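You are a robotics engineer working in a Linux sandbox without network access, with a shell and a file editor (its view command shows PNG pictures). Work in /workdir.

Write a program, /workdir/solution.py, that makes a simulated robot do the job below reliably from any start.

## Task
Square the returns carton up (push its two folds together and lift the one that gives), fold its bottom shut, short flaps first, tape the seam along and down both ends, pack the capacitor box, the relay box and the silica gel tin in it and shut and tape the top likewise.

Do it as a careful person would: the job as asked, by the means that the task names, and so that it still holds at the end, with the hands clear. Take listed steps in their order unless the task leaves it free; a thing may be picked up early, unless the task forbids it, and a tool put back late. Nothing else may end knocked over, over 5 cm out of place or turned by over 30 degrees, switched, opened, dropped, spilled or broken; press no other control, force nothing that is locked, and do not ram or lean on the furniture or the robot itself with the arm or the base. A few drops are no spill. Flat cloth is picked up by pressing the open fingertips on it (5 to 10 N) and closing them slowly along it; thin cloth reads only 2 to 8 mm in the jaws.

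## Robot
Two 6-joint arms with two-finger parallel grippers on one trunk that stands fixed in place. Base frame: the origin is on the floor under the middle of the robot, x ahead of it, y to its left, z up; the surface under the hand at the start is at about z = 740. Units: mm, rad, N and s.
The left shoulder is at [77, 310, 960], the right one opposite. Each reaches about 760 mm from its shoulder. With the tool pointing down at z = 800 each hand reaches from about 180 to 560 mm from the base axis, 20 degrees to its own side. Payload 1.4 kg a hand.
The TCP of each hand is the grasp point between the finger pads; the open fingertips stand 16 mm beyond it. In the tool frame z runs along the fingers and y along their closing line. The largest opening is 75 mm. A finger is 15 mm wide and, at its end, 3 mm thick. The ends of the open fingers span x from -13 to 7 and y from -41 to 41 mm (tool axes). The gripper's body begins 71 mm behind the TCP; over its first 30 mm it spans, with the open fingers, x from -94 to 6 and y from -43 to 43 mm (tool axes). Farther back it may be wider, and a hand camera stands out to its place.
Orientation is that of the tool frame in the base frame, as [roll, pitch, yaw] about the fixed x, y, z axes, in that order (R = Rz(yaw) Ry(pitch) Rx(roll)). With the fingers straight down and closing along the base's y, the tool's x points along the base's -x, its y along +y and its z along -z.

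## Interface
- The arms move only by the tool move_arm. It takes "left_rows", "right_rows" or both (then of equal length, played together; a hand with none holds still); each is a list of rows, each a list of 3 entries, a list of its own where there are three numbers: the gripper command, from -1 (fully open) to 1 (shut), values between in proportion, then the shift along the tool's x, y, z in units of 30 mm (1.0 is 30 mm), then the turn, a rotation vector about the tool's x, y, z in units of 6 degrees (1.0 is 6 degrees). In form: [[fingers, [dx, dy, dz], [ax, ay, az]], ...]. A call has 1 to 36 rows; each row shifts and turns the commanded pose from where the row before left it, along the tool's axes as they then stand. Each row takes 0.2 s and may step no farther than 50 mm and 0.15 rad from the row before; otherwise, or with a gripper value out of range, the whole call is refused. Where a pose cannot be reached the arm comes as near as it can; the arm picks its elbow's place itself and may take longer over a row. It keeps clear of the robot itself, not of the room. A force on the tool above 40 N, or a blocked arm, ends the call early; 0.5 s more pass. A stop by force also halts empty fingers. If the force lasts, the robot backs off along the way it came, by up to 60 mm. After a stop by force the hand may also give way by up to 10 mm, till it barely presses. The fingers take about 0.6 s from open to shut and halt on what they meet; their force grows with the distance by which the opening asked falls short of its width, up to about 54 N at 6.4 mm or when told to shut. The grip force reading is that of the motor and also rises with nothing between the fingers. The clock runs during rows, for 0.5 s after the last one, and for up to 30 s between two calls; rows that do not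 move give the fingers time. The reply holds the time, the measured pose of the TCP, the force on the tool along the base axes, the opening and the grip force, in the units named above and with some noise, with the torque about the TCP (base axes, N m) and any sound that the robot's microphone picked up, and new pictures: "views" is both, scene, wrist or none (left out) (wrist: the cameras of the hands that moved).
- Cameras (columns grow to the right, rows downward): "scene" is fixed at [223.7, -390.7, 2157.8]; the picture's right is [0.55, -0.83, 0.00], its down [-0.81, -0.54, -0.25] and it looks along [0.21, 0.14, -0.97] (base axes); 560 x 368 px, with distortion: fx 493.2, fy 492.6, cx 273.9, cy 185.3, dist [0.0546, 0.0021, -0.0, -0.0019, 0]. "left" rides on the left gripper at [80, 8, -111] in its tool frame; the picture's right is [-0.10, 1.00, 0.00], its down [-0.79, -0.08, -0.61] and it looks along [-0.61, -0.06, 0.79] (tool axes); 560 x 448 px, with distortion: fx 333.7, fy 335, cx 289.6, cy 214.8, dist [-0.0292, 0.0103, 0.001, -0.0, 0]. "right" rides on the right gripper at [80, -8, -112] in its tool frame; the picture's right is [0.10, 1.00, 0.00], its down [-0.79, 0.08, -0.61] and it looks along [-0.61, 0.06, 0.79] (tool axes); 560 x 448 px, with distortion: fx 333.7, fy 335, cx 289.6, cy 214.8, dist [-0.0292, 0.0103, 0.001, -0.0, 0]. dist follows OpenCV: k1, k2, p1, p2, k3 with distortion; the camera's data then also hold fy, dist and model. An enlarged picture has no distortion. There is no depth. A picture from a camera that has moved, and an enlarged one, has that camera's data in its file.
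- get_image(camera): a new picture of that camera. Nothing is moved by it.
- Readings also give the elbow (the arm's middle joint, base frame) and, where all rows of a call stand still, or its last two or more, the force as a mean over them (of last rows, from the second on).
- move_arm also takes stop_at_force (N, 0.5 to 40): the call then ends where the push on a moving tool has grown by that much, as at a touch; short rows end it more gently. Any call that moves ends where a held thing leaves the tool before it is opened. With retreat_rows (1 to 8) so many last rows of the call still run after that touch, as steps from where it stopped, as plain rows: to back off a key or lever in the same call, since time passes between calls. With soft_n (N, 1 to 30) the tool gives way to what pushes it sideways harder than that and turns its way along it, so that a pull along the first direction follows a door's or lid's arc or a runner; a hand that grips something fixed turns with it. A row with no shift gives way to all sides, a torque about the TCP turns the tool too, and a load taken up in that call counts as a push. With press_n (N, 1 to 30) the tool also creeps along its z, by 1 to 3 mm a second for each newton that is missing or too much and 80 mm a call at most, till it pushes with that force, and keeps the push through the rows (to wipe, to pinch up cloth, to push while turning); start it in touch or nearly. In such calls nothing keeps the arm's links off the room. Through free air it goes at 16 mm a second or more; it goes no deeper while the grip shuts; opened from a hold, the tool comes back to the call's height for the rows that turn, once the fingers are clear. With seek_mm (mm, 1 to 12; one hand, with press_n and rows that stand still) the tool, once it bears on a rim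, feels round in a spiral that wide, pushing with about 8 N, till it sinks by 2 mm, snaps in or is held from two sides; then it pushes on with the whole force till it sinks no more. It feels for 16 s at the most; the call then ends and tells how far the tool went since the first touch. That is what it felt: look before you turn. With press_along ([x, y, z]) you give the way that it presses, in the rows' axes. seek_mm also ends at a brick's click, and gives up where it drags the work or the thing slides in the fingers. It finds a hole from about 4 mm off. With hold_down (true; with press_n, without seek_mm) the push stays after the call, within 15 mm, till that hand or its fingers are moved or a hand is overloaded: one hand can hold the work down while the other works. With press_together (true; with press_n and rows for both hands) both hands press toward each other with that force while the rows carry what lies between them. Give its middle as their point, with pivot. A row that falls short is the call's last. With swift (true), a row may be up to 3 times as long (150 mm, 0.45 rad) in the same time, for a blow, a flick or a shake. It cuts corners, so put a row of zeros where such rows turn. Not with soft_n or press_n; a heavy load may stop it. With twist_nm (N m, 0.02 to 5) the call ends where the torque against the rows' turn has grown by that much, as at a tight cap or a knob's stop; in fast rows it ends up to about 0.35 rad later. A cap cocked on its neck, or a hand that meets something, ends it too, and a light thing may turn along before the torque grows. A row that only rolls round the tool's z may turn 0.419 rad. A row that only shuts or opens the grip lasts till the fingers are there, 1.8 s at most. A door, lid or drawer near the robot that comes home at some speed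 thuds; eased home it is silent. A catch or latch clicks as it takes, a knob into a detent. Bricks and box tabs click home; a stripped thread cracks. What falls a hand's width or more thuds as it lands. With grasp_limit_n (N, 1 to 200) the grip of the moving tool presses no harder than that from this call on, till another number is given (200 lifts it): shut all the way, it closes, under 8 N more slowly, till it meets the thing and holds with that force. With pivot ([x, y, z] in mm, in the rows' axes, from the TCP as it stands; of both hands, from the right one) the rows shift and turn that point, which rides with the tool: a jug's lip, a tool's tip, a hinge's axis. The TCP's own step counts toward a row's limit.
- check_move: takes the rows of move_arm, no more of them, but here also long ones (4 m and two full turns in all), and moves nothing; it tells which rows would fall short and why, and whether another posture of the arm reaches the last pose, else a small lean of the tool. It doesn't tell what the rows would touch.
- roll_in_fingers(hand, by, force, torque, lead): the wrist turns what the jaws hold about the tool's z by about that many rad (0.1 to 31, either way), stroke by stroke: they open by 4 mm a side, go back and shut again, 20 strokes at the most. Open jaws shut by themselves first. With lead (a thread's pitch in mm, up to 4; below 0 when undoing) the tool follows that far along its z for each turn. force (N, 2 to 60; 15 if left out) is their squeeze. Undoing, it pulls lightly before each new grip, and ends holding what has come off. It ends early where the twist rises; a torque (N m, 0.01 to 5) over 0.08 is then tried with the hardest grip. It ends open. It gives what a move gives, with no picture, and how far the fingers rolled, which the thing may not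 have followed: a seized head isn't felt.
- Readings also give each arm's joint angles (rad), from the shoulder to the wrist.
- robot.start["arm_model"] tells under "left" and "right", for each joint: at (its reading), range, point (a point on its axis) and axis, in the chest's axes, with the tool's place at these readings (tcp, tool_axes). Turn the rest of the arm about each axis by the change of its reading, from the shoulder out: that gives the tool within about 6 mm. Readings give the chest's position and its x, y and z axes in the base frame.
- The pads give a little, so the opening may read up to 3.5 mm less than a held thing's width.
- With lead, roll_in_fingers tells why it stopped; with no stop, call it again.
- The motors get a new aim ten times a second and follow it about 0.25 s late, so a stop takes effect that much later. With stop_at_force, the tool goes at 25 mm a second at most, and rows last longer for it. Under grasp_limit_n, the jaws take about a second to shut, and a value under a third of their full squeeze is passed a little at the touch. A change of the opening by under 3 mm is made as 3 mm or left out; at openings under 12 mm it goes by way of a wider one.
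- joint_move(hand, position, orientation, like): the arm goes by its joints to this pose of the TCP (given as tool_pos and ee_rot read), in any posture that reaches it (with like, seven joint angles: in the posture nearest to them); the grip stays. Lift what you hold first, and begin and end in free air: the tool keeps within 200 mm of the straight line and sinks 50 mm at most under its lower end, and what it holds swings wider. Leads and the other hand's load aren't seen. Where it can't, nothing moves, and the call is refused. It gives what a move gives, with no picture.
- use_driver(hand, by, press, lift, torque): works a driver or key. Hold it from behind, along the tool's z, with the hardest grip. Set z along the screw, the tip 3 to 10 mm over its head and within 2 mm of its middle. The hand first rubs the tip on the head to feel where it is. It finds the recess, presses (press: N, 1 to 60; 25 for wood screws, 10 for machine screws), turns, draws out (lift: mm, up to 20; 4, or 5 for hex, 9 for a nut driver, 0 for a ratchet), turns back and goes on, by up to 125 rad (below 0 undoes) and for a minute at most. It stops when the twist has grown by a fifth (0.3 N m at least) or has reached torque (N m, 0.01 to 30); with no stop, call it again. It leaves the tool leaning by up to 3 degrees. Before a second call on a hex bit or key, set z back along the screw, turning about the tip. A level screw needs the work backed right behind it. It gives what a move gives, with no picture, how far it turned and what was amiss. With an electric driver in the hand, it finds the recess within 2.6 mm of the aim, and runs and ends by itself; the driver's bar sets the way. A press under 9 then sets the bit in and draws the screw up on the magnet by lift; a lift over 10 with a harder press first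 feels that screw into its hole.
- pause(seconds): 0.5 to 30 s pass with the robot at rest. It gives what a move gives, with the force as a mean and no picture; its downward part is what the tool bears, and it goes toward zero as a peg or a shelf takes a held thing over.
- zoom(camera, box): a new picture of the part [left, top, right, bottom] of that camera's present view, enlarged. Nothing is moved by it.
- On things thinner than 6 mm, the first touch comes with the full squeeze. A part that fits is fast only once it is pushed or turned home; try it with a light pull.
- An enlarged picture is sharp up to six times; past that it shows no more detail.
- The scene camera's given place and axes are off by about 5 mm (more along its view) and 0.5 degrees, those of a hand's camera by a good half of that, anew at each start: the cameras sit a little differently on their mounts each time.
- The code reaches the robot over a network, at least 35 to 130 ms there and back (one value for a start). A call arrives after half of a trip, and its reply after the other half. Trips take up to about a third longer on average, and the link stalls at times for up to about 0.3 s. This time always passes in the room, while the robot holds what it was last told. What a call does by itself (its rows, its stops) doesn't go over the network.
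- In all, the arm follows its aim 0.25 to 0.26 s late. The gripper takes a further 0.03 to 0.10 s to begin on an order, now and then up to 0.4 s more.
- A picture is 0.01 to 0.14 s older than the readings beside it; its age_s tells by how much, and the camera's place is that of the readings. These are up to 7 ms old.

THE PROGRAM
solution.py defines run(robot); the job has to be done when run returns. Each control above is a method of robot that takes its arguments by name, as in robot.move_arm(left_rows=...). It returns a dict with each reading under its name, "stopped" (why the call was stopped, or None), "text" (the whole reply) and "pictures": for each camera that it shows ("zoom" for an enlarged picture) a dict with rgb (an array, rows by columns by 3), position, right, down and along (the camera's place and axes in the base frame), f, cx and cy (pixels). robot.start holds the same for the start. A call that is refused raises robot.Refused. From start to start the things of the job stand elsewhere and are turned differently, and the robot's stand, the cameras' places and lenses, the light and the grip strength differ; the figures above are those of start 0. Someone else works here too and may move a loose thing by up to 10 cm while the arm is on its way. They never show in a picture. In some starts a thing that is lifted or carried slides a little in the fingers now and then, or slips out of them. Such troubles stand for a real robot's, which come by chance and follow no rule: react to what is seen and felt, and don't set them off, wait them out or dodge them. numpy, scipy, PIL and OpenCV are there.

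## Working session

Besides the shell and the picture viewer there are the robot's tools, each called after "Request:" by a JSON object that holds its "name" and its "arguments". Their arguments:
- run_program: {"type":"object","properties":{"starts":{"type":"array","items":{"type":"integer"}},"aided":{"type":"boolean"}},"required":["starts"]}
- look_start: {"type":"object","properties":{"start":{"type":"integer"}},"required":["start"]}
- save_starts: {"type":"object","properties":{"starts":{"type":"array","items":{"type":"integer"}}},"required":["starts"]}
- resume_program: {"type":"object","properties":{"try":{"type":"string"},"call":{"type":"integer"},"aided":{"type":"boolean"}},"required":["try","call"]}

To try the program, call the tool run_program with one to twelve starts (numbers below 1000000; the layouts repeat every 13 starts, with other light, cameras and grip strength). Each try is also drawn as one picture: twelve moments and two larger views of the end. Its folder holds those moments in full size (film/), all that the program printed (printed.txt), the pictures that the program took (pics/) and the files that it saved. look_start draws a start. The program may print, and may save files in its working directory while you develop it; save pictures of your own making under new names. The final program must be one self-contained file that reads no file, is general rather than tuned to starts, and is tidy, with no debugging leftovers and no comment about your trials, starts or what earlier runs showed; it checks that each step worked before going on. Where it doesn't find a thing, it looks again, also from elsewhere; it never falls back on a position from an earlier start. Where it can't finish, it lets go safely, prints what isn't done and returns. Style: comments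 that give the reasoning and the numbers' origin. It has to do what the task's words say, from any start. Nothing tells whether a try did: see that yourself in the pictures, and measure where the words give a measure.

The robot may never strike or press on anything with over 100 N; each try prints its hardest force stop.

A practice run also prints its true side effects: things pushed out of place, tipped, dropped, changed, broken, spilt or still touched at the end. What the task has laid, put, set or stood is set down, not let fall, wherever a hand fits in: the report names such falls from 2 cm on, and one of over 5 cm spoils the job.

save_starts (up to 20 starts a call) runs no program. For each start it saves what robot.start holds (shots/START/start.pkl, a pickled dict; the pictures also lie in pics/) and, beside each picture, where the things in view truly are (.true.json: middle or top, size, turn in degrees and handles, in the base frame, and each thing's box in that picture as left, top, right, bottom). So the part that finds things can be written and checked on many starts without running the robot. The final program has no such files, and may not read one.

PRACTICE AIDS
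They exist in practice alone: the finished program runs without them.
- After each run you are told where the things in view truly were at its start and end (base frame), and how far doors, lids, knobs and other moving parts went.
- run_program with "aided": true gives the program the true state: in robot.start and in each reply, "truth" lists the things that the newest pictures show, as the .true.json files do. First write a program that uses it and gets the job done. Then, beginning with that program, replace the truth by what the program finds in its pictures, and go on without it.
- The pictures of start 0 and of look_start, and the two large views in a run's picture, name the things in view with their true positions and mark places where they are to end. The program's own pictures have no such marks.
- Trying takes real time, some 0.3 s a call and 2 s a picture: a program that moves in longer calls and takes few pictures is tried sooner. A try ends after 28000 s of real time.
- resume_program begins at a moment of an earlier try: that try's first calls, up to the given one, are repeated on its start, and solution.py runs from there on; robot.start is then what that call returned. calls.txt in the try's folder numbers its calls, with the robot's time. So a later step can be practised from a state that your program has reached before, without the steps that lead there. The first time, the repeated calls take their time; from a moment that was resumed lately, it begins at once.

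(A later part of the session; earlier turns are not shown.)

```bash
cd /workdir; ls src dev; wc -l src/*; sed -n 1,175p src/f_job.py
```

```text
dev:
__pycache__
band.py
build.sh
cal.py
cal2.py
cal3.py
cal4.py
ck.py
dbg.py
drop_exp.py
edge_exp.py
ev.py
exp.py
face.py
feas.py
final_v1.py
flap_exp.py
flip_exp.py
geo.py
gn.py
gt.py
har.py
kin.py
lat.py
lay.py
lib.py
log.sh
maps.py
mock.py
mocks.sh
mont.py
o.sh
opn.py
ov.sh
resume.txt
seam.py
seam_test.py
show.sh
sol.py
sq.py
st.py
steps.py
stiff.py
sub.py
sum.py
tp.py
tp.sh
trace.py
up.py
v.sh
var
wrap.sh

src:
a_geometry.py
b_motion.py
c_things.py
d_pictures.py
e_eyes.py
f_job.py
g_folding.py
h_taping.py
head.txt
i_packing.py
j_job.py
   204 src/a_geometry.py
   238 src/b_motion.py
   227 src/c_things.py
   451 src/d_pictures.py
   183 src/e_eyes.py
   272 src/f_job.py
   463 src/g_folding.py
   300 src/h_taping.py
     6 src/head.txt
   147 src/i_packing.py
    86 src/j_job.py
  2577 total


# ----------------------------------------------------------------------------- the job
# Places (x, y, yaw) where both hands reach all round the carton, for folding and packing and for
# taping. The best comes first; the others lie ever farther to the right, away from the goods.
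FOLD_SPOTS = np.linspace((450, -190, 5), (420, -265, -1), 16)
TAPE_SPOTS = np.linspace((450, -180, 39), (385, -245, 39), 14)
# The wrist can only hold the gun upright if it has taken it with the camera toward the head,
# and for that the gun has to lie like this.
GUN_READY, TAPING = Gun(430, -530, 50), Grasp(15, 1)
# Where a gun that has fallen plate up is turned over: its head points away from the shoulder.
GUN_UPSIDE_DOWN = Gun(480, -540, -20, -1)


class Bench:
    """What is known about the things on the table, and the ways to look at and shift the carton."""

    def __init__(self, robot):
        self.arms = Arms(robot)
        self.eyes = Eyes(self.arms)
        self.carton = self.table = self.gun = self.gun_home = None
        self.goods = {}  # those still on the table, by name; None for one that has not been found
        self.held = {}  # hand: the thing as it lay when it was picked up, and the hand's hold on it
        self.trial = 0  # how often the present step has failed
        self.missed = 0 * Z  # where a hand last looked for a thing in vain

    @staticmethod
    def expect(condition, trouble):
        if not condition:
            raise Trouble(trouble)

    def confirm(self, seen, where, name):
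        """A hand that does not see what it is about to take has it looked for anew.
        If it is then found in the same place, it was only glare that hid it."""
        again, self.missed = np.linalg.norm(where - self.missed) < 15, where * (not seen)
        self.expect(seen or again, "the %s is not where it was" % name)

    def others(self):
        """All that stands on the table besides the carton, as boxes."""
        things = [thing for thing in (self.gun, *self.goods.values()) if thing]
        held = [thing for thing, _ in self.held.values()]
        return self.table.tall + [b for thing in things if thing not in held for b in thing.boxes()]

    def boxes(self):
        return self.others() + self.carton.boxes()

    def gap(self, points):
        """How far places on the table are from all else that is on it."""
        level = points * vec(1, 1, 0) + (TABLE_Z + 20) * Z
        return np.minimum(self.table.gap(points), box_gaps((level, 0), self.others()))

    def survey(self):
        """The joints' errors put a fingertip off by up to 3 cm, and the scene camera's a thing by up to 2 cm.
        The flat carton, seen by all three cameras, tells both. Then the other things are looked for."""
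        arms, eyes = self.arms, self.eyes
        unknown = [box((500, 0, TABLE_Z), (700, 1600, 160)), box((850, -100, 880), (400, 800, 280))]
        in_use = grid(np.arange(260, 720, 50), np.arange(-720, 350, 50))
        eyes.make_way(in_use, unknown)
        eyes.cast = eyes.cast + colour_cast(eyes.view())
        flat = eyes.flat()
        shots = {hand: eyes.shots(hand, flat, unknown) for hand in HANDS}
        eyes.make_way(in_use, unknown)
        self.expect(eyes.flat().off(flat) < 8, "the carton has been moved")
        errors, self.carton, misfit = fit_joints(shots, flat)
        self.expect(misfit < 2.5, "the hands' pictures of the carton do not agree")
        eyes.shift = eyes.shift + self.carton.middle - flat.middle
        for hand in HANDS:
            arms.correct(hand, errors[hand])
        view = eyes.view()
        self.table = Table(view, self.carton)
        for name in ("relay box", "capacitor box", "silica gel tin"):
            self.goods[name] = self.spot_good(view, name)
        self.find_gun()

    def spot_good(self, view, name):
        floor = box((self.table.near - 200, 0, TABLE_Z + 45), (400, 1600, 2))  # glare on it can pass for a white box
        return self.eyes.good(view, name, self.boxes() + [floor])

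    def find_gun(self):
        """The scene camera may not take in the gun's corner of the table, so the right hand looks: first
        where the gun was, then farther out, where it may have fallen. Any glimpse of it is followed up."""
        places = (500, -560), (680, -560), (720, -400), (450, -690), (370, -520), (780, -680), (650, -200)
        spots = ([self.gun.centre] if self.gun else []) + [vec(x, y, TABLE_Z) for x, y in places]
        # Lying, the gun is 58 mm high. After a fall it may stand on its edge.
        boxes = self.boxes() + [box((600, -600, TABLE_Z), (700, 500, 130)), box((770, -580, TABLE_Z), (360, 500, 280))]

        def glimpses():
            for spot in spots:
                yield spot
                if spot is spots[1]:
                    gun, misfit = match_gun(self.eyes.view())
                    yield from [gun.centre] * int(misfit < 1)

        for spot in glimpses():
            for _ in range(3):
                spot = np.clip(spot, (280, -760, 0), (820, -150, 800))
                view = self.eyes.peer("right", spot, Z, boxes, (250, 350, 450))
                gun, misfit = match_gun(view)
                hub, handle = (view.sees(part).mean() > 0.45 for part in gun.outline())
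                if misfit < 0.4 and hub and handle and np.linalg.norm(gun.centre - spot) < 130:
                    self.gun = gun
                    return
                if misfit > 1:
                    break
                spot = gun.centre if hub else gun.at(Gun.HANDLE)
        raise Trouble("the tape gun is not to be found")

    def look(self, *other_states, **steps):
        """Finds the carton again, with the hands out of the way."""
        self.eyes.make_way(self.carton.outline(), self.boxes())
        carton, misfit, view = self.eyes.carton([self.carton, *other_states], self.others(), **steps)
        if misfit > 0.3:
            raise Trouble("the carton is not in the shape that it should have")
        self.carton = carton
        self.table.update(view, carton)
        return view

    def still_there(self, within=12):
        """Whether the carton is where it was, as far as the arms let it be seen."""
        view = self.eyes.about(self.carton, 45, self.others())
        seen, misfit = fit_outline(view, board_mask(view), self.carton, dict(x=6, y=6))
        return view.sees(self.carton.rim()).mean() < 0.2 or np.linalg.norm(seen.middle - self.carton.middle) < within and misfit < 0.5

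    def placed(self, carton, spots):
        """This carton at each of the spots, and well on the table."""
        return [carton.but(x=max(x, self.table.near + 110), y=y, yaw=yaw) for x, y, yaw in spots]

    def free_spot(self, carton, spots=FOLD_SPOTS, enough=20):
        return max(self.placed(carton, spots), key=lambda carton: min(self.gap(carton.rim()).min(), enough))

    @staticmethod
    def touches(carton):
        """Where fingertips may press the carton to shift it, in its own frame: (place, push,
        orientations of the hand), and the pairs of these that go together."""
        leans = list(itertools.product((0, -22, 22), (0, -25, 25)))
        if carton.skew < 35:  # anywhere on top of the flat carton, but well apart
            R = np.array([turn(X, a * DEG) @ turn(Y, b * DEG) @ down(heading) for a, b in leans for heading in range(0, 360, 45)])
            touches = [(vec(u, v, 10), -Z, R) for u in range(-160, 161, 80) for v in (-100, 0, 100)]
            return touches, [(i, j) for i, j in itertools.permutations(range(len(touches)), 2)
                             if np.linalg.norm(touches[i][0] - touches[j][0]) > 150]
        touches, half = [], vec(124, 89 if carton.pitch else 52, 0)
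        for axis, along, sign in itertools.product((X, Y) if carton.pitch else (X,), (0, -0.4, 0.4, -0.75, 0.75), (-1, 1)):
            inward = sign * axis
            # The fingers slant in toward the wall, so that only a tip touches it.
            slant, lean, heading = vec(*itertools.product((24, 38, 52), (0, -22, 22, -45, 45), range(0, 360, 30))).T
            R = turn(np.cross(inward, Z), slant * DEG) @ turn(inward, lean * DEG) @ down(heading)
            touches.append((half * (along * (X + Y - axis) - inward) + (carton.middle[2] - TABLE_Z + 15) * Z, inward, R))
        return touches, [(i, i ^ 1) for i in range(len(touches))]

    def shove_grips(self, way, tried):
        """The two touches that take the carton as far along a way as the arms can go, as
        {hand: (place, push, orientation)}, and that part of the way. Places that were tried in
        vain count for less."""
        arms, (touches, pairs) = self.arms, self.touches(way[0])
        stages = [(c, out, self.others() + c.boxes()) for c, out in ((way[0], 22), *((c, 0) for c in way))]

        def reach(hand, where, push, R):
            room, score = np.full(len(R), 16.0), np.zeros(len(R))
            for done, (c, out, boxes) in enumerate(stages):
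                on = room > 4
                tool = c.frame @ R[on]
                p = c.at(*(where - out * push)) + 8 * Z - tool @ FINGERTIP
                room[on] = np.minimum(room[on], arms.room(hand, p, tool, boxes, 1))
                score = np.where(room > 4, done + room / 20, score)
            # The flat side of a finger holds better on the board than its narrow edge does.
            pick = np.argmax(score - 0.5 * np.abs(R[:, :, 0] @ push) * (score > 0))
            return score[pick], (where, push, R[pick])

        plans, best = [], {hand: [reach(hand, *touch) for touch in touches] for hand in HANDS}
        for i, j in pairs:
            (a, left), (b, right) = best["left"][i], best["right"][j]
            vain = sum(np.allclose(left[0], where) for where in tried)
            off_middle = np.linalg.norm((left[0] + right[0])[:2]) / 2
            plans.append((min(a, b) * 0.4 ** vain - off_middle / 400, dict(left=left, right=right), way[:int(min(a, b))]))
        for _, grips, part in sorted(plans, key=lambda plan: -plan[0]):
```

```bash
cd /workdir; cat src/g_folding.py; cat src/j_job.py
```

```text
class Folding(Bench):
    """Squares the carton up, folds its flaps and turns it over."""

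    def square_up(self):
        if self.carton.skew < 35:
            goal = self.opening_spot()

            def will_do(flat):
                room, slants = self.opening_room(flat)
                return slants and (flat.off(goal) < 18 or room > 7 and self.rising(self.opened(flat))[0] > 2)

            self.shove(goal, will_do)
            flat = self.carton
            self.lift_fold(min(24 + 2 * self.trial, 29))
            self.look(flat, skew=8)
        self.expect(self.carton.skew >= 35, "the carton's fold did not give")

    @staticmethod
    def opened(flat):
        x, y, _ = -68 * flat.u - 8 * flat.v
        return flat.moved(x=x, y=y).but(skew=70)

    def opening_room(self, flat):
        """The room for opening the flat carton where it lies, and the left hand's lean and slant."""
        arms, others = self.arms, self.others()
        landings = np.array([flat.at(u, 0, 0) for u in (-235, -215, 215, 235)])
        bare = min(self.gap(landings).min() - 8, self.gap(flat.rim() - 15 * flat.u).min() + 14)
        if bare < 5 or abs(flat.yaw - 5) > 27:
            return min(bare, 0), None
        right = arms.least_room("right", [tip("right", down(flat.yaw, lean, side), flat.at(u, 0, height)) for u, height, lean, side in (
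            (230, 10, 10, -10), (140, 20, 10, -10), (110, 140, 24, -15), (-50, 145, 32, -15))], others, 1)
        ways = list(itertools.product((5, 15, 25, 35), (-33, -42)))
        poses = [stack(tip("left", down(flat.yaw, lean, min(side, slant)), flat.at(u, 0, 8)) for lean, side in ways)
                 for u, slant in ((-245, 0), (-200, 0), (-228, -48))]
        # In an arm that is nearly stretched, the joints' friction reads as a large force and stops the push.
        rooms = np.min([arms.room("left", *pose, others, 1) for pose in poses] + [100 * inverse("left", *poses[1])[1] - 14], 0)
        best = np.argmax(np.minimum(rooms, 16))
        return min(bare, right, rooms[best]), ways[best]

    def opening_spot(self):
        """A place near the work spot where the flat carton can be opened, even if it lies 2 cm off, and then stood up."""
        spots = []
        for yaw in (2, 12, 20, -8):
            flats = [self.carton.but(x=x, y=y, yaw=yaw) for y in range(-420, -119, 20)
                     for x in np.arange(max(360, self.table.near + 70), 501, 20)]
            rooms = np.float32([min(self.opening_room(flat)[0], 14) for flat in flats]).reshape(16, -1)
            scores = (rooms + cv2.erode(rooms, np.ones((3, 3)))).ravel()
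            scores -= [0.03 * np.linalg.norm(self.opened(flat).middle[:2] - FOLD_SPOTS[0, :2]) for flat in flats]
            for i in np.argsort(-scores)[:6]:
                spots.append((scores[i] + min(self.rising(self.opened(flats[i]).moved(x=-12, y=-12))[0], 6), flats[i]))
            score, spot = max(spots, key=lambda spot: spot[0])
            if score > 30:
                break
        return spot

    def lift_fold(self, hardest):
        """The left fingertip stands against the left fold. The right one pushes the other fold toward
        it and lifts. The walls buckle under some 20 N, and that fold swings up on its 170 mm wall."""
        arms, flat, u = self.arms, self.carton, self.carton.u
        ajar = flat.skew > 11  # after a go that was broken off; it then needs no hard push
        start, pad, push = flat.skew if ajar else 2.0, vec(-3, 5, 6), hardest
        left = flat.at(-141 - 85 * np.cos(start * DEG), 0, 1)
        right = flat.at(310 - 85 * np.cos(start * DEG), 0, 0)  # where that fold would lie if it were flat
        lean, side = self.opening_room(flat)[1]

        def poses(angle, force=None, inward=0.0, out=0.0, up=0.0):
            if force is None:  # the toggle's push falls off quickly as the wall rises
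                force = np.interp(angle, (6.5, 9.2, 9.9, 10.5, 12, 15, 20, 30, 45, 75), (13, 16, *push * vec(1, 0.85, 0.7, 0.55, 0.4), 8, 5.5, 3))
            fold = (inward + 170 * (1 - np.cos(angle * DEG))) * -u + (4 + 168 * np.sin(angle * DEG)) * Z
            # The right finger overhangs a little: it then bears on the upper wall, which buckles soonest.
            R = down(flat.yaw, np.interp(angle, (10, 90), (10, 32)), np.interp(angle, (10, 60), (-10, -15)))
            held = down(flat.yaw, lean, np.interp(angle, (60, 105), (side, -48)))
            stand = 0.85 * force * u - max(3.5, 0.3 * force) * (up == 0) * Z
            soft = STIFFNESS + np.clip(force / 10 - 0.8, 0, 1) * (HARD_STIFFNESS - STIFFNESS)
            return {"left": place("left", held, FINGERTIP, left - out * u + up * Z, stand, (), soft),
                    "right": place("right", R, pad, right + fold + out * u + up * Z, -force * unit(410 * u + fold), (), soft)}

        def swing(angles, step=12):
            """Along its finger the left arm is so stiff that a few millimetres make 30 N, and the tip's
            reading drifts by that much as load and slant change. So its aim follows that reading."""
            finger = arms.pose("left")[1][:, 2]
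            left[:] += finger * (finger @ (arms.point("left") - left))
            return arms.move(*[poses(max(angle, start)) for angle in angles], step=step)

        def buckle():
            """How soft the arms are depends on their posture, so the push is raised until it reads right."""
            nonlocal push
            for _ in range(4):
                if not swing((9.9, 9.9), 3):
                    return False
                short = hardest - u @ (arms.force("right") - arms.force("left")) / 2
                if short < 1 or push > 37 or before - span() > 25:
                    break
                push += min(1.2 * short, 5)
            return True

        def span():
            return np.linalg.norm(arms.point("right", pad) - arms.point("left"))

        arms.travel(poses(2, 0, up=22), self.boxes(), dict(left=1, right=1))
        self.expect(self.still_there(), "the carton has been moved")
        left[2] += arms.land("left", TABLE_Z) - TABLE_Z
        right[2] += arms.land("right", TABLE_Z) - TABLE_Z
        # The slanted left finger would dig into the mat if it slid, so the carton is pushed up to it.
        arms.move(poses(start, 0), poses(start, 3, 20), poses(start, 5, 38), poses(start, 5 if ajar else 11, 38), step=5, settle=3)
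        gave, before = ajar or self.both_bear(dict(left=u, right=-u), 7.5), span()
        left[:] = arms.point("left")
        right += u * ((arms.point("right", pad) - right) @ u + 170 * (1 - np.cos(start * DEG)))
        # The folds of a carton that has not opened stay as far apart; at 40 degrees they are 23 mm closer.
        gave = (gave and (ajar or swing((6.5, 9.2), 3) and buckle())
                and swing((*np.arange(10.5, 21, 1.5), *range(22, 41, 3))) and (ajar or 11 < before - span() < 45))
        # A crease springs back by a good third of its bend, so the walls are taken well beyond square.
        if gave and all(swing(range(angle, angle + 13, 3)) for angle in range(46, 107, 15)):
            arms.wait(8)
            for angle in (113, 93):
                swing(range(angle, angle - 20, -4), 10)
            arms.move({"left": arms.shifted("left", -20 * u + 25 * Z), "right": arms.shifted("right", 70 * u + 10 * Z)}, step=10)
            self.carton = self.opened(flat)
        else:
            # The fingertips draw back level at first, or the left one would lift its fold.
            for out, up in ((20, 2), (25, 40)):
                arms.move({h: (p - (out + 20 * (h == "right")) * SIDE[h] * u + up * Z, R) for h in HANDS for p, R in [arms.pose(h)]}, step=6)

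    def take_flaps(self, grips):
        """Pinches flaps of the working end ({hand: arguments of Carton.pinch})."""
        arms = self.arms
        arms.travel({h: self.carton.pinch(*grip, back=60) for h, grip in grips.items()},
                    self.boxes(), dict.fromkeys(grips, -0.5))
        self.expect(self.still_there(), "the carton has been moved")
        self.expect(arms.move({h: self.carton.pinch(*grip) for h, grip in grips.items()}, step=12), "a finger met a flap's edge")
        arms.fingers(dict.fromkeys(grips, 1), 4, grasp_limit_n=45)
        self.mind_flaps(grips)

    def mind_flaps(self, hands):
        self.expect(all(1 < self.arms.width(hand) < 8 for hand in hands), "a flap is not in the jaws")

    def read_flaps(self, *sides):
        """A flap that the scene camera does not see folded is also looked at from above, by the right hand."""
        views, carton = [self.look(skew=4)], self.carton
        if min(flap_angle(views[0], carton, side) for side in sides) < 45:
            boxes = self.boxes() + carton.but(flaps=OPEN).boxes()
            self.eyes.make_way(carton.outline(), boxes, ["left"])
            views.append(self.eyes.peer("right", carton.at(0, 0, carton.top() + 20), Z, boxes, (120, 160, 200)))
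        for side in sides:
            self.carton = self.carton.bent(side, max(flap_angle(view, carton, side) for view in views))

    def leave_flaps(self, carton, grips):
        self.mind_flaps(grips)
        self.arms.grip.update(dict.fromkeys(grips, 0.2))
        for back in (0, 65):
            self.arms.move({h: carton.pinch(*grip, back=back) for h, grip in grips.items()}, step=15, settle=2)

    def pinch_rooms(self, hand, grips, stages):
        """The room for each of some grips on one flap, the least over stages (carton, back)."""
        side = grips[0][0]
        return np.min([self.arms.room(hand, *stack(c.pinch(*grip, back=back) for grip in grips), self.others() + c.boxes(side),
                                      0, pinched=[c.flap_box(side)]) for c, back in stages], 0)

    def best_pinch(self, hand, side, stages):
        """The room of the best grip on a flap, and that grip. The flap may be bent outward
        by up to 24 degrees, which eases the wrist, and it still springs back."""
        grips = list(itertools.product([side], (0, -25, 25, 45), range(-60, 46, 15), (1, -1), (0, -12, -24)))
        rooms = self.pinch_rooms(hand, grips, stages)
        best = np.argmax(np.minimum(4 * rooms, np.minimum(rooms, 12)) - np.abs(grips) @ vec(0, 0.03, 0.03, 0, 0.2))
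        return rooms[best], grips[best]

    def shift_sleeve(self):
        """One hand takes the open sleeve to the work spot by a long flap. A shove would shear it."""
        now = self.carton
        way = now.way_to(self.free_spot(now), 6)
        stages = [(now, 60), *((c, 0) for c in way), (way[-1], 65)]
        _, grip, hand = max((*self.best_pinch(hand, side, stages), hand) for hand in HANDS for side in (NEAR, FAR))
        poses = [c.pinch(*grip) for c in (*way, way[-1])]
        self.eyes.make_way(np.array([c.outline() for c in way]), self.boxes(), [OTHER[hand]], poses[::3])
        self.take_flaps({hand: grip})
        self.arms.move(*[{hand: (p + 4 * Z, R)} for p, R in poses], {hand: poses[-1]}, step=12, swing=0.07)
        self.carton = way[-1]
        self.leave_flaps(way[-1], {hand: grip})
        self.look(now, skew=8)

    def twist(self, farthest):
        """Takes the open sleeve by both short flaps and draws them past each other, to bend its creases
        beyond square. On the way it is carried to the work spot, just clear of the table.
        The whole sleeve turns against the twist by as much as the wrists need."""
        arms, now = self.arms, self.carton
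        square = self.free_spot(now.but(skew=90))

        def plan(share):
            twisted = self.free_spot(now.but(skew=farthest), FOLD_SPOTS + vec(0, 0, share * (90 - farthest)), 4)
            there, back = now.way_to(twisted, 6), twisted.way_to(square, 5)
            stages = [(now, 60), *((c, 0) for c in there + back), (square, 65)]
            rooms, grips = zip(*(self.best_pinch(hand, side, stages) for hand, side in zip(HANDS, (LEFT, RIGHT))))
            return min(*rooms, 2), dict(zip(HANDS, grips)), there, back

        room, grips, there, back = max(map(plan, (0.3, 0.45, 0.6)), key=lambda plan: plan[0])
        if room < -2 - self.trial:
            self.shift_sleeve()
            raise Trouble("the short flaps were out of reach")

        def poses(carton, up=5.0):
            return {h: (p + up * Z, R) for h in HANDS for p, R in [carton.pinch(*grips[h])]}

        self.take_flaps(grips)
        arms.move(*map(poses, there), step=12, swing=0.07)
        arms.wait(1 if farthest == 90 else 15)
        arms.move(*map(poses, back), poses(square, 0), step=12, swing=0.07)
        self.carton = square
        self.leave_flaps(square, grips)
        self.look(now, skew=8)

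    def true_up(self):
        """The creases spring back by some 35 degrees. A sleeve that is left askew by over 15 degrees
        collapses when its flaps are pushed. One that is square enough is only shifted."""
        askew = 90 - self.carton.skew
        if abs(askew) > 9 + 2 * self.trial:
            self.twist(90 + np.sign(askew) * (38 + 3 * self.trial) + askew / 4)
        elif not self.stands_at(self.carton, FOLD_SPOTS):
            self.twist(90)
        self.expect(abs(self.carton.skew - 90) < 9 + 2 * self.trial, "the carton does not stay square")

    def rising(self, lying):
        """Plans how a lying sleeve is stood up by the upper flap of its near end: gives the room, the hand,
        its grip and the way. The far lower edge slides in until the weight is over it, and is then the pivot."""
        upright = self.free_spot(lying.but(pitch=90, skew=max(lying.skew, 70)))
        edge = lying.but(pitch=45).outline()[..., 2].argmin()
        start, end = (c.outline().reshape(-1, 3)[edge] for c in (lying, upright))
        way = []
        for pitch in (0, 12, 24, 36, 48, 58, 68, 78, 87):
            t = min(pitch / 58, 1)
            c = lying.moved(pitch=pitch, yaw=t * (upright.yaw - lying.yaw), skew=t * (upright.skew - lying.skew))
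            x, y, _ = start + t * (end - start) - c.outline().reshape(-1, 3)[edge]
            # The flap bends a little on the way, which spares the wrist a third of the turn.
            way.append(c.moved(x=x, y=y).bent(FAR, np.interp(pitch, (0, 12, 75, 87), (-15, -5, 7, 19))))
        grips = list(itertools.product([FAR], range(-75, 76, 25), range(-60, 61, 15), (1, -1)))
        rooms = np.array([np.minimum(self.pinch_rooms(hand, [(*grip, -15) for grip in grips], [(lying, 60), (lying, 0)]),
                                     self.pinch_rooms(hand, grips, [(c, 0) for c in way[2::2]] + [(way[-1], 65)])) for hand in HANDS])
        # Held in the middle and straight on, the carton is least inclined to twist. After a failure, other grips get a chance.
        worth = np.minimum(2 * rooms, 11 + rooms / 2).clip(max=22) - np.abs(grips) @ vec(0, 0.07, 0.08, 0)
        hand, grip = np.unravel_index(np.argmax(worth + 2 * self.trial * self.arms.random.random(worth.shape)), worth.shape)
        return rooms[hand, grip], HANDS[hand], grips[grip], way

    def stand_up(self):
        if self.carton.pitch > 45:
< truncated lines 246-287 >
...the left fingertip the far one. They spring back by some 13 degrees."""
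        arms, carton, farthest = self.arms, self.carton, -26 - 2 * self.trial
        grips = list(itertools.product([NEAR], (0, 25, 50), range(-45, 46, 15), (1, -1), (0, -8)))
        rooms = self.pinch_rooms("right", grips, [(carton, 60), (carton, 0), (carton.bent(NEAR, 0.7 * farthest), 0)])
        grip = grips[np.argmax(np.minimum(rooms, 15) - np.abs(grips) @ vec(0, 0.02, 0.03, 0, 0.3))]
        self.eyes.make_way(carton.outline(), self.boxes(), ["left"], [carton.pinch(*grip, back=60)])
        self.take_flaps({"right": grip})
        pose = self.fingertip_on("left", carton, FAR, (40, 55, 25), ((0, -38, 48), (0, -38), (0, -13), (farthest, -13)))

        def poses(angle, off, up=0.0, force=0.0):
            p, R = carton.bent(NEAR, 0.7 * angle).pinch(*grip)
            return {"left": pose(angle, off, up, -force), "right": place("right", R, 0 * Z, p, -force * carton.v - 2 * Z)}

        arms.travel({"left": pose(0, -38, 48)}, self.boxes(), {"left": 1})
        way = poses(0, -38), poses(0, -3), poses(farthest / 2, -3, 0, 4), poses(farthest, -3, 0, 6)
        self.expect(arms.move(*way, step=8, settle=8), "a finger met a flap's edge")
        arms.move(poses(-5, -3), poses(-5, -44), poses(-5, -44, 48), step=12)
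        self.carton = carton.bent(NEAR, -3).bent(FAR, -3)
        self.leave_flaps(self.carton, {"right": grip})
        self.look(skew=5)

    def fold_short_flaps(self):
        """A fingertip on each short flap pushes it in beyond square, so that it stays nearly shut.
        Pushing off the middle, toward the sharp corners, squares a skewed carton on the way."""
        if not all(self.carton.flaps[1::2]):
            self.place_for_folding()
            self.flare()
        self.place_for_folding()
        arms, carton = self.arms, self.carton
        # Over the goods there is room for 115 degrees: the flap's edge then comes down to 64 mm.
        farthest = 115 if carton.under == SHUT else 125
        aside = np.clip(0.7 * (90 - carton.skew), -19, 19)

        @functools.cache
        def state(angle):
            return carton.but(skew=np.interp(angle, (0, 25), (carton.skew, 90))).bent(LEFT, angle).bent(RIGHT, angle)

        def pose(hand, stance, angle, off=3.0):
            heading, tilt, slant = stance
            hinge, half, out, normal = state(angle).flap(LEFT if hand == "left" else RIGHT)
            R = turn(carton.v, -SIDE[hand] * slant * DEG) @ turn(carton.u, tilt * DEG) @ down(carton.yaw - heading * SIDE[hand])
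            return tip(hand, R, hinge + 66 * out - off * normal + aside * unit(half))

        def stance(hand, headings, slants, stages):
            other_half = box(carton.at(200 * SIDE[hand], 0, 300), (400, 600, 600), carton.frame)
            return vec(*arms.easiest(hand, itertools.product(headings, (10, 20, 0, 30), slants),
                                     lambda stance: [pose(hand, stance, *stage) for stage in stages],
                                     self.others() + state(farthest).boxes() + [other_half], 1, 12))

        # Squeezed from end to end, the sleeve shears unless the fingertips hold on the flaps, as only
        # their flat sides do. From 55 degrees on the flaps brace it, and the hands turn to fit in it.
        first = {h: stance(h, (0, 15), (30, 40, 20), ((0, 45), (0,), (30,), (55,))) for h in HANDS}
        last = {h: stance(h, (60, 75, 90, 45, 105, 30), (20, 10, 30, 40), ((65, 30), (90,), (farthest,))) for h in HANDS}

        def poses(angle, off=3.0, turned=1.0):
            return {h: pose(h, first[h] + turned * (last[h] - first[h]), angle, off) for h in HANDS}

        arms.travel(poses(0, 45, 0), self.boxes(), dict(left=1, right=1))
        self.expect(self.still_there(), "the carton has been moved")
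        way = [poses(angle, turned=np.interp(angle, (55, 95), (0, 1))) for angle in np.linspace(0, farthest, 14)]
        self.expect(arms.move(*way, step=7), "a short flap is blocked")
        arms.wait(20)
        arms.move(*[poses(angle) for angle in np.linspace(farthest, 65, 5)], poses(65, 30), step=12)
        self.carton = state(75)
        self.read_flaps(LEFT, RIGHT)
        self.expect(min(self.carton.flaps[1::2]) > 45, "a short flap stands open")
        self.carton = self.carton.bent(LEFT, 75).bent(RIGHT, 75)

    def fold_long_flap(self, side):
        """The left hand takes a long flap by its corner, with the fingers along it, and bends it in. For the
        first one, the right hand holds the short flaps down meanwhile, or their edges would block it.
        From 69 degrees on the lower jaw would meet the wall, and a push no longer slides the light carton.
        So the right fingertip takes over and holds the flap flat; let go, it rests at about 50 degrees."""
        if self.trial:
            self.read_flaps(side)
        if self.carton.flaps[side] > 44:
            return
        self.bring(FOLD_SPOTS)
        arms, carton, s = self.arms, self.carton, 1 if side == FAR else -1
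        grip, held = (side, 103 * s, -74 * s, -s), carton.bent(LEFT, 88).bent(RIGHT, 88).bent(side, 69)

        def bend(*angles):
            way = [{"left": carton.bent(side, max(angle, carton.flaps[side])).pinch(*grip)} for angle in angles]
            self.expect(arms.move(*way, step=12), "a long flap is blocked")

        def back_of_fingers(heading, height):
            # Leaning by 39 degrees, the fingers' sloping backs lie level across both flaps.
            R = down(carton.yaw + heading, 39, 0, 180)
            return place("right", R, vec(-53, 0, -25), carton.at(0, -38, carton.top() - 6 + height))

        self.take_flaps({"left": grip})
        if side == FAR and carton.flaps[FAR] < 25:
            swept = [carton.bent(FAR, angle).flap_box(FAR) for angle in (0, 16, 32, 48)]
            heading = arms.easiest("right", range(92, 50, -6), lambda o: [back_of_fingers(o, up) for up in (48, -12)],
                                   self.others() + swept, 1, 15)
            arms.travel({"right": back_of_fingers(heading, 48)}, self.boxes(), {"right": 1})
            arms.move({"right": back_of_fingers(heading, -12)}, step=7)
            bend(*range(0, 49, 8))
            arms.move({"right": back_of_fingers(heading, 45)}, step=10)
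        else:
            bend(*range(0, 49, 8))
        bend(55, 62, 69)
        self.carton = held.bent(side, 27)
        pose = self.fingertip_on("right", held, side, (-25 * s, -5 * s), ((69, 40), (69, 13), (90, 13), (90, 13, 60)), 40)
        arms.travel({"right": pose(69, 40)}, self.others() + held.boxes(), {"right": 1})
        # The fingertip has to bear the flap before the jaws leave it, or they would drag the carton along.
        arms.move({"right": pose(69, 3)}, {"right": pose(74, 1, force=6.5)}, step=5, settle=3)
        self.leave_flaps(held.bent(side, 62), {"left": grip})
        arms.move(*[{"right": pose(angle, 1, force=7)} for angle in (80, 86, 92)], step=4, settle=2)
        arms.wait(12)
        p, R = arms.pose("right")
        arms.move(*[{"right": (p + up * Z + s * out * carton.v, R)} for up, out in ((0, 0), (25, 4), (70, 25))], step=10)
        self.carton = held.bent(side, 52)
        self.read_flaps(side)
        self.expect(self.carton.flaps[side] > 44 - 3 * self.trial, "a long flap stands open")
        self.carton = self.carton.bent(side, 52)

    def tip_over(self):
        """Lifts the carton between two fingertips, which press its end walls toward the open end.
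        Its weight swings that end toward the robot and up. Upside down, it is taken off the middle
        of those walls, so as to fall the right way; it then hangs some 30 degrees short of upright.
        It is set on its lowest edge and rolled down flat."""
        arms, before = self.arms, self.carton
        after = self.free_spot(before.but(pitch=90))
        aside = 18 if before.pitch < 0 else 4
        start, end = (c.middle + c.axes @ vec(aside / np.tan(c.skew * DEG), aside, 34) for c in (before, after))
        end, edge = end - 6 * Z, after.at(0, -89, -6)
        rolling = [edge + turn(after.u, back * DEG) @ (end - edge) for back in np.linspace(14 + 1.8 * aside, 0, 5)]
        clear = 12 + np.linalg.norm((before.outline() - start) @ np.c_[before.v, Z], axis=-1).max()
        first, last = (vec(x, y, TABLE_Z + clear) for x, y, _ in (start, rolling[0]))
        way = [*((first + t * (last - first), t) for t in np.linspace(0, 1, 5)), *((where, 1) for where in rolling)]
        stages = [(start, 0, 24), (start, 0, 0), *((where, t, 0) for where, t in way[::2]), (end, 1, 0), (end, 1, 28)]

        def frame(t):
            return turn(Z, t * (after.yaw - before.yaw) * DEG) @ before.frame

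        def pose(hand, stance, where, t, out, force=0.0):
            heading, slant, by, at_last = stance
            R = frame(t) @ turn(X, (at_last + (1 - t) * by) * DEG) @ turn(Y, -SIDE[hand] * slant * DEG) @ down(90 + heading)
            inward = SIDE[hand] * frame(t)[:, 0]
            return tip(hand, R, where - (124 + out) * inward, force * inward if force else None)

        def room(hand, options, where, t, out):
            boxes = self.others() + (before.boxes() if where is start else [box(where, (248, 400, 400), frame(t))])
            return arms.room(hand, *pose(hand, options.T, where, t, out), boxes, 1)

        # The flat side of a finger holds best on the board, and the more the wrists turn along, the less the tips have to slip.
        options = vec(*itertools.product(range(0, 360, 20), (26, 38, 50), (0, 30, 60, 90), range(-30, 46, 15)))
        headings, slants, turns, _ = options.T
        worth = 0.05 * (np.minimum(turns, 60 - before.pitch) - np.abs(wrap(headings, 180))) - 0.02 * slants
        stances = {h: options[np.argmax(np.min([room(h, options, *stage) for stage in stages], 0).clip(max=12) + worth)] for h in HANDS}

        def poses(*stage):
            return {h: pose(h, stances[h], *stage) for h in HANDS}

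        arms.travel(poses(*stages[0]), self.boxes(), dict(left=1, right=1))
        self.expect(self.still_there(), "the carton has been moved")
        arms.move(poses(start, 0, 4), poses(start, 0, 0, 8), step=6, settle=3)
        self.expect(self.both_bear(dict(left=before.u, right=-before.u), 7), "the fingertips missed the carton")
        arms.move(*[poses(*stage, 0, 8) for stage in way[:5]], step=10, swing=0.07, settle=3)
        arms.move(*[poses(*stage, 0, 8) for stage in way[5:]], step=8, settle=2)
        arms.move(poses(end, 1, 10), poses(*stages[-1]), step=5)
        self.carton = after

    def turn_over(self):
        if self.carton.flaps == SHUT:
            self.carton = self.carton.but(pitch=-90, flaps=OPEN, under=SHUT)
        for _ in range(4):
            pitch = pitch_of(self.look(), self.carton)
            if pitch != self.carton.pitch:
                self.carton = self.carton.but(pitch=pitch)
                self.look()
            if pitch == 90:
                return
            self.bring(FOLD_SPOTS)
            self.tip_over()
        raise Trouble("the carton did not turn over")


class Job(Folding, Taping, Packing):
    """The steps of the job, and what is done when one of them fails."""

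    def steps(self):
        def shut(end):
            return [("fold the %s's short flaps" % end, self.fold_short_flaps),
                    ("fold the %s's far flap" % end, lambda: self.fold_long_flap(FAR)),
                    ("fold the %s's near flap" % end, lambda: self.fold_long_flap(NEAR)),
                    ("tape the %s" % end, self.tape)]

        return [("find the things", self.survey), ("open the carton", self.square_up), ("stand it up", self.stand_up),
                ("square it up", self.true_up), *shut("bottom"), ("turn it over", self.turn_over),
                *[("pack the " + name, lambda name=name: self.pack(name)) for name in Good.SIZES],
                *shut("top"), ("put the tape gun back", self.return_gun)]

    def back_off(self, hand):
        """Takes a hand straight away from whatever it is near, by the way that frees it best."""
        arms = self.arms
        p, R = arms.pose(hand)
        ways = [length * way for length in (0, 60, 120, 200) for way in (Z, -R[:, 2], unit(Z - R[:, 2]))]

        def worth(by):
            q, spare = inverse(hand, *stack((p + t * by, R) for t in (0.25, 0.5, 0.75, 1)))
            gaps = arm_gaps(hand, arms.balls(hand, q), self.boxes()).min(-1)
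            return min(gaps[-1], 25) + min(gaps.min(), 0) + 1000 * min(spare.min() - 0.02, 0) - 0.02 * np.linalg.norm(by)

        arms.move({hand: (p, R)}, step=10)
        arms.move({hand: (p + max(ways, key=worth), R)}, step=10, stop_at_force=15)

    def let_go(self):
        """Frees both hands. What they carry is set down where it was picked up."""
        arms = self.arms
        arms.wait(1.5)  # jaws that have lost their hold take a second to shut
        arms.unsure.update(HANDS)
        for hand in HANDS:
            if hand in self.held and arms.width(hand) < 10:
                del self.held[hand]
                arms.load[hand] = NOTHING
        for hand in sorted(HANDS, key=lambda hand: hand not in self.held):
            if hand not in self.held and arms.grip[hand] > 0 and arms.width(hand) > 1:
                arms.fingers({hand: max(0.6 - arms.width(hand) / 37.5, -1)})
            self.back_off(hand)
        for hand, (thing, hold) in list(self.held.items()):
            arms.travel({hand: thing.pose(hold, 40)}, self.boxes(), step=25)
            if isinstance(thing, Gun):
                self.put_gun(thing, hold)
            else:
                self.put_good(hand, thing, hold, [thing.pose(hold, 70)])

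    def recover(self):
        """Finds out anew where the carton and the gun are."""
        carton = self.carton
        if carton.flaps == carton.under == OPEN and carton.skew > 35:
            self.look(carton.but(pitch=0), carton.but(pitch=90), carton.but(pitch=0, skew=2), skew=8)
        elif carton.skew > 35 and SHUT not in (carton.flaps, carton.under):
            self.look(skew=5)
        else:
            self.look()
        self.find_gun()

    def attempt(self, name, step):
        for self.trial in (0, 1, 2, 3, 4, 4, 4):
            try:
                if self.trial and self.gun:
                    self.let_go()
                    self.recover()
                step()
                return True
            except (Trouble, self.arms.robot.Refused) as trouble:
                print("Trying to %s: %s." % (name, trouble))
        return False

    def stand_back(self):
        if self.gun:
            self.let_go()
            self.eyes.make_way(self.carton.outline(), self.boxes())


def run(robot):
    job = Job(robot)
    steps = job.steps()
    undone = [name for name, _ in itertools.dropwhile(lambda step: job.attempt(*step), steps)]
    job.attempt("stand back", job.stand_back)
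    print("Not done: %s." % ", ".join(undone) if undone else "The carton is packed and taped.")
```

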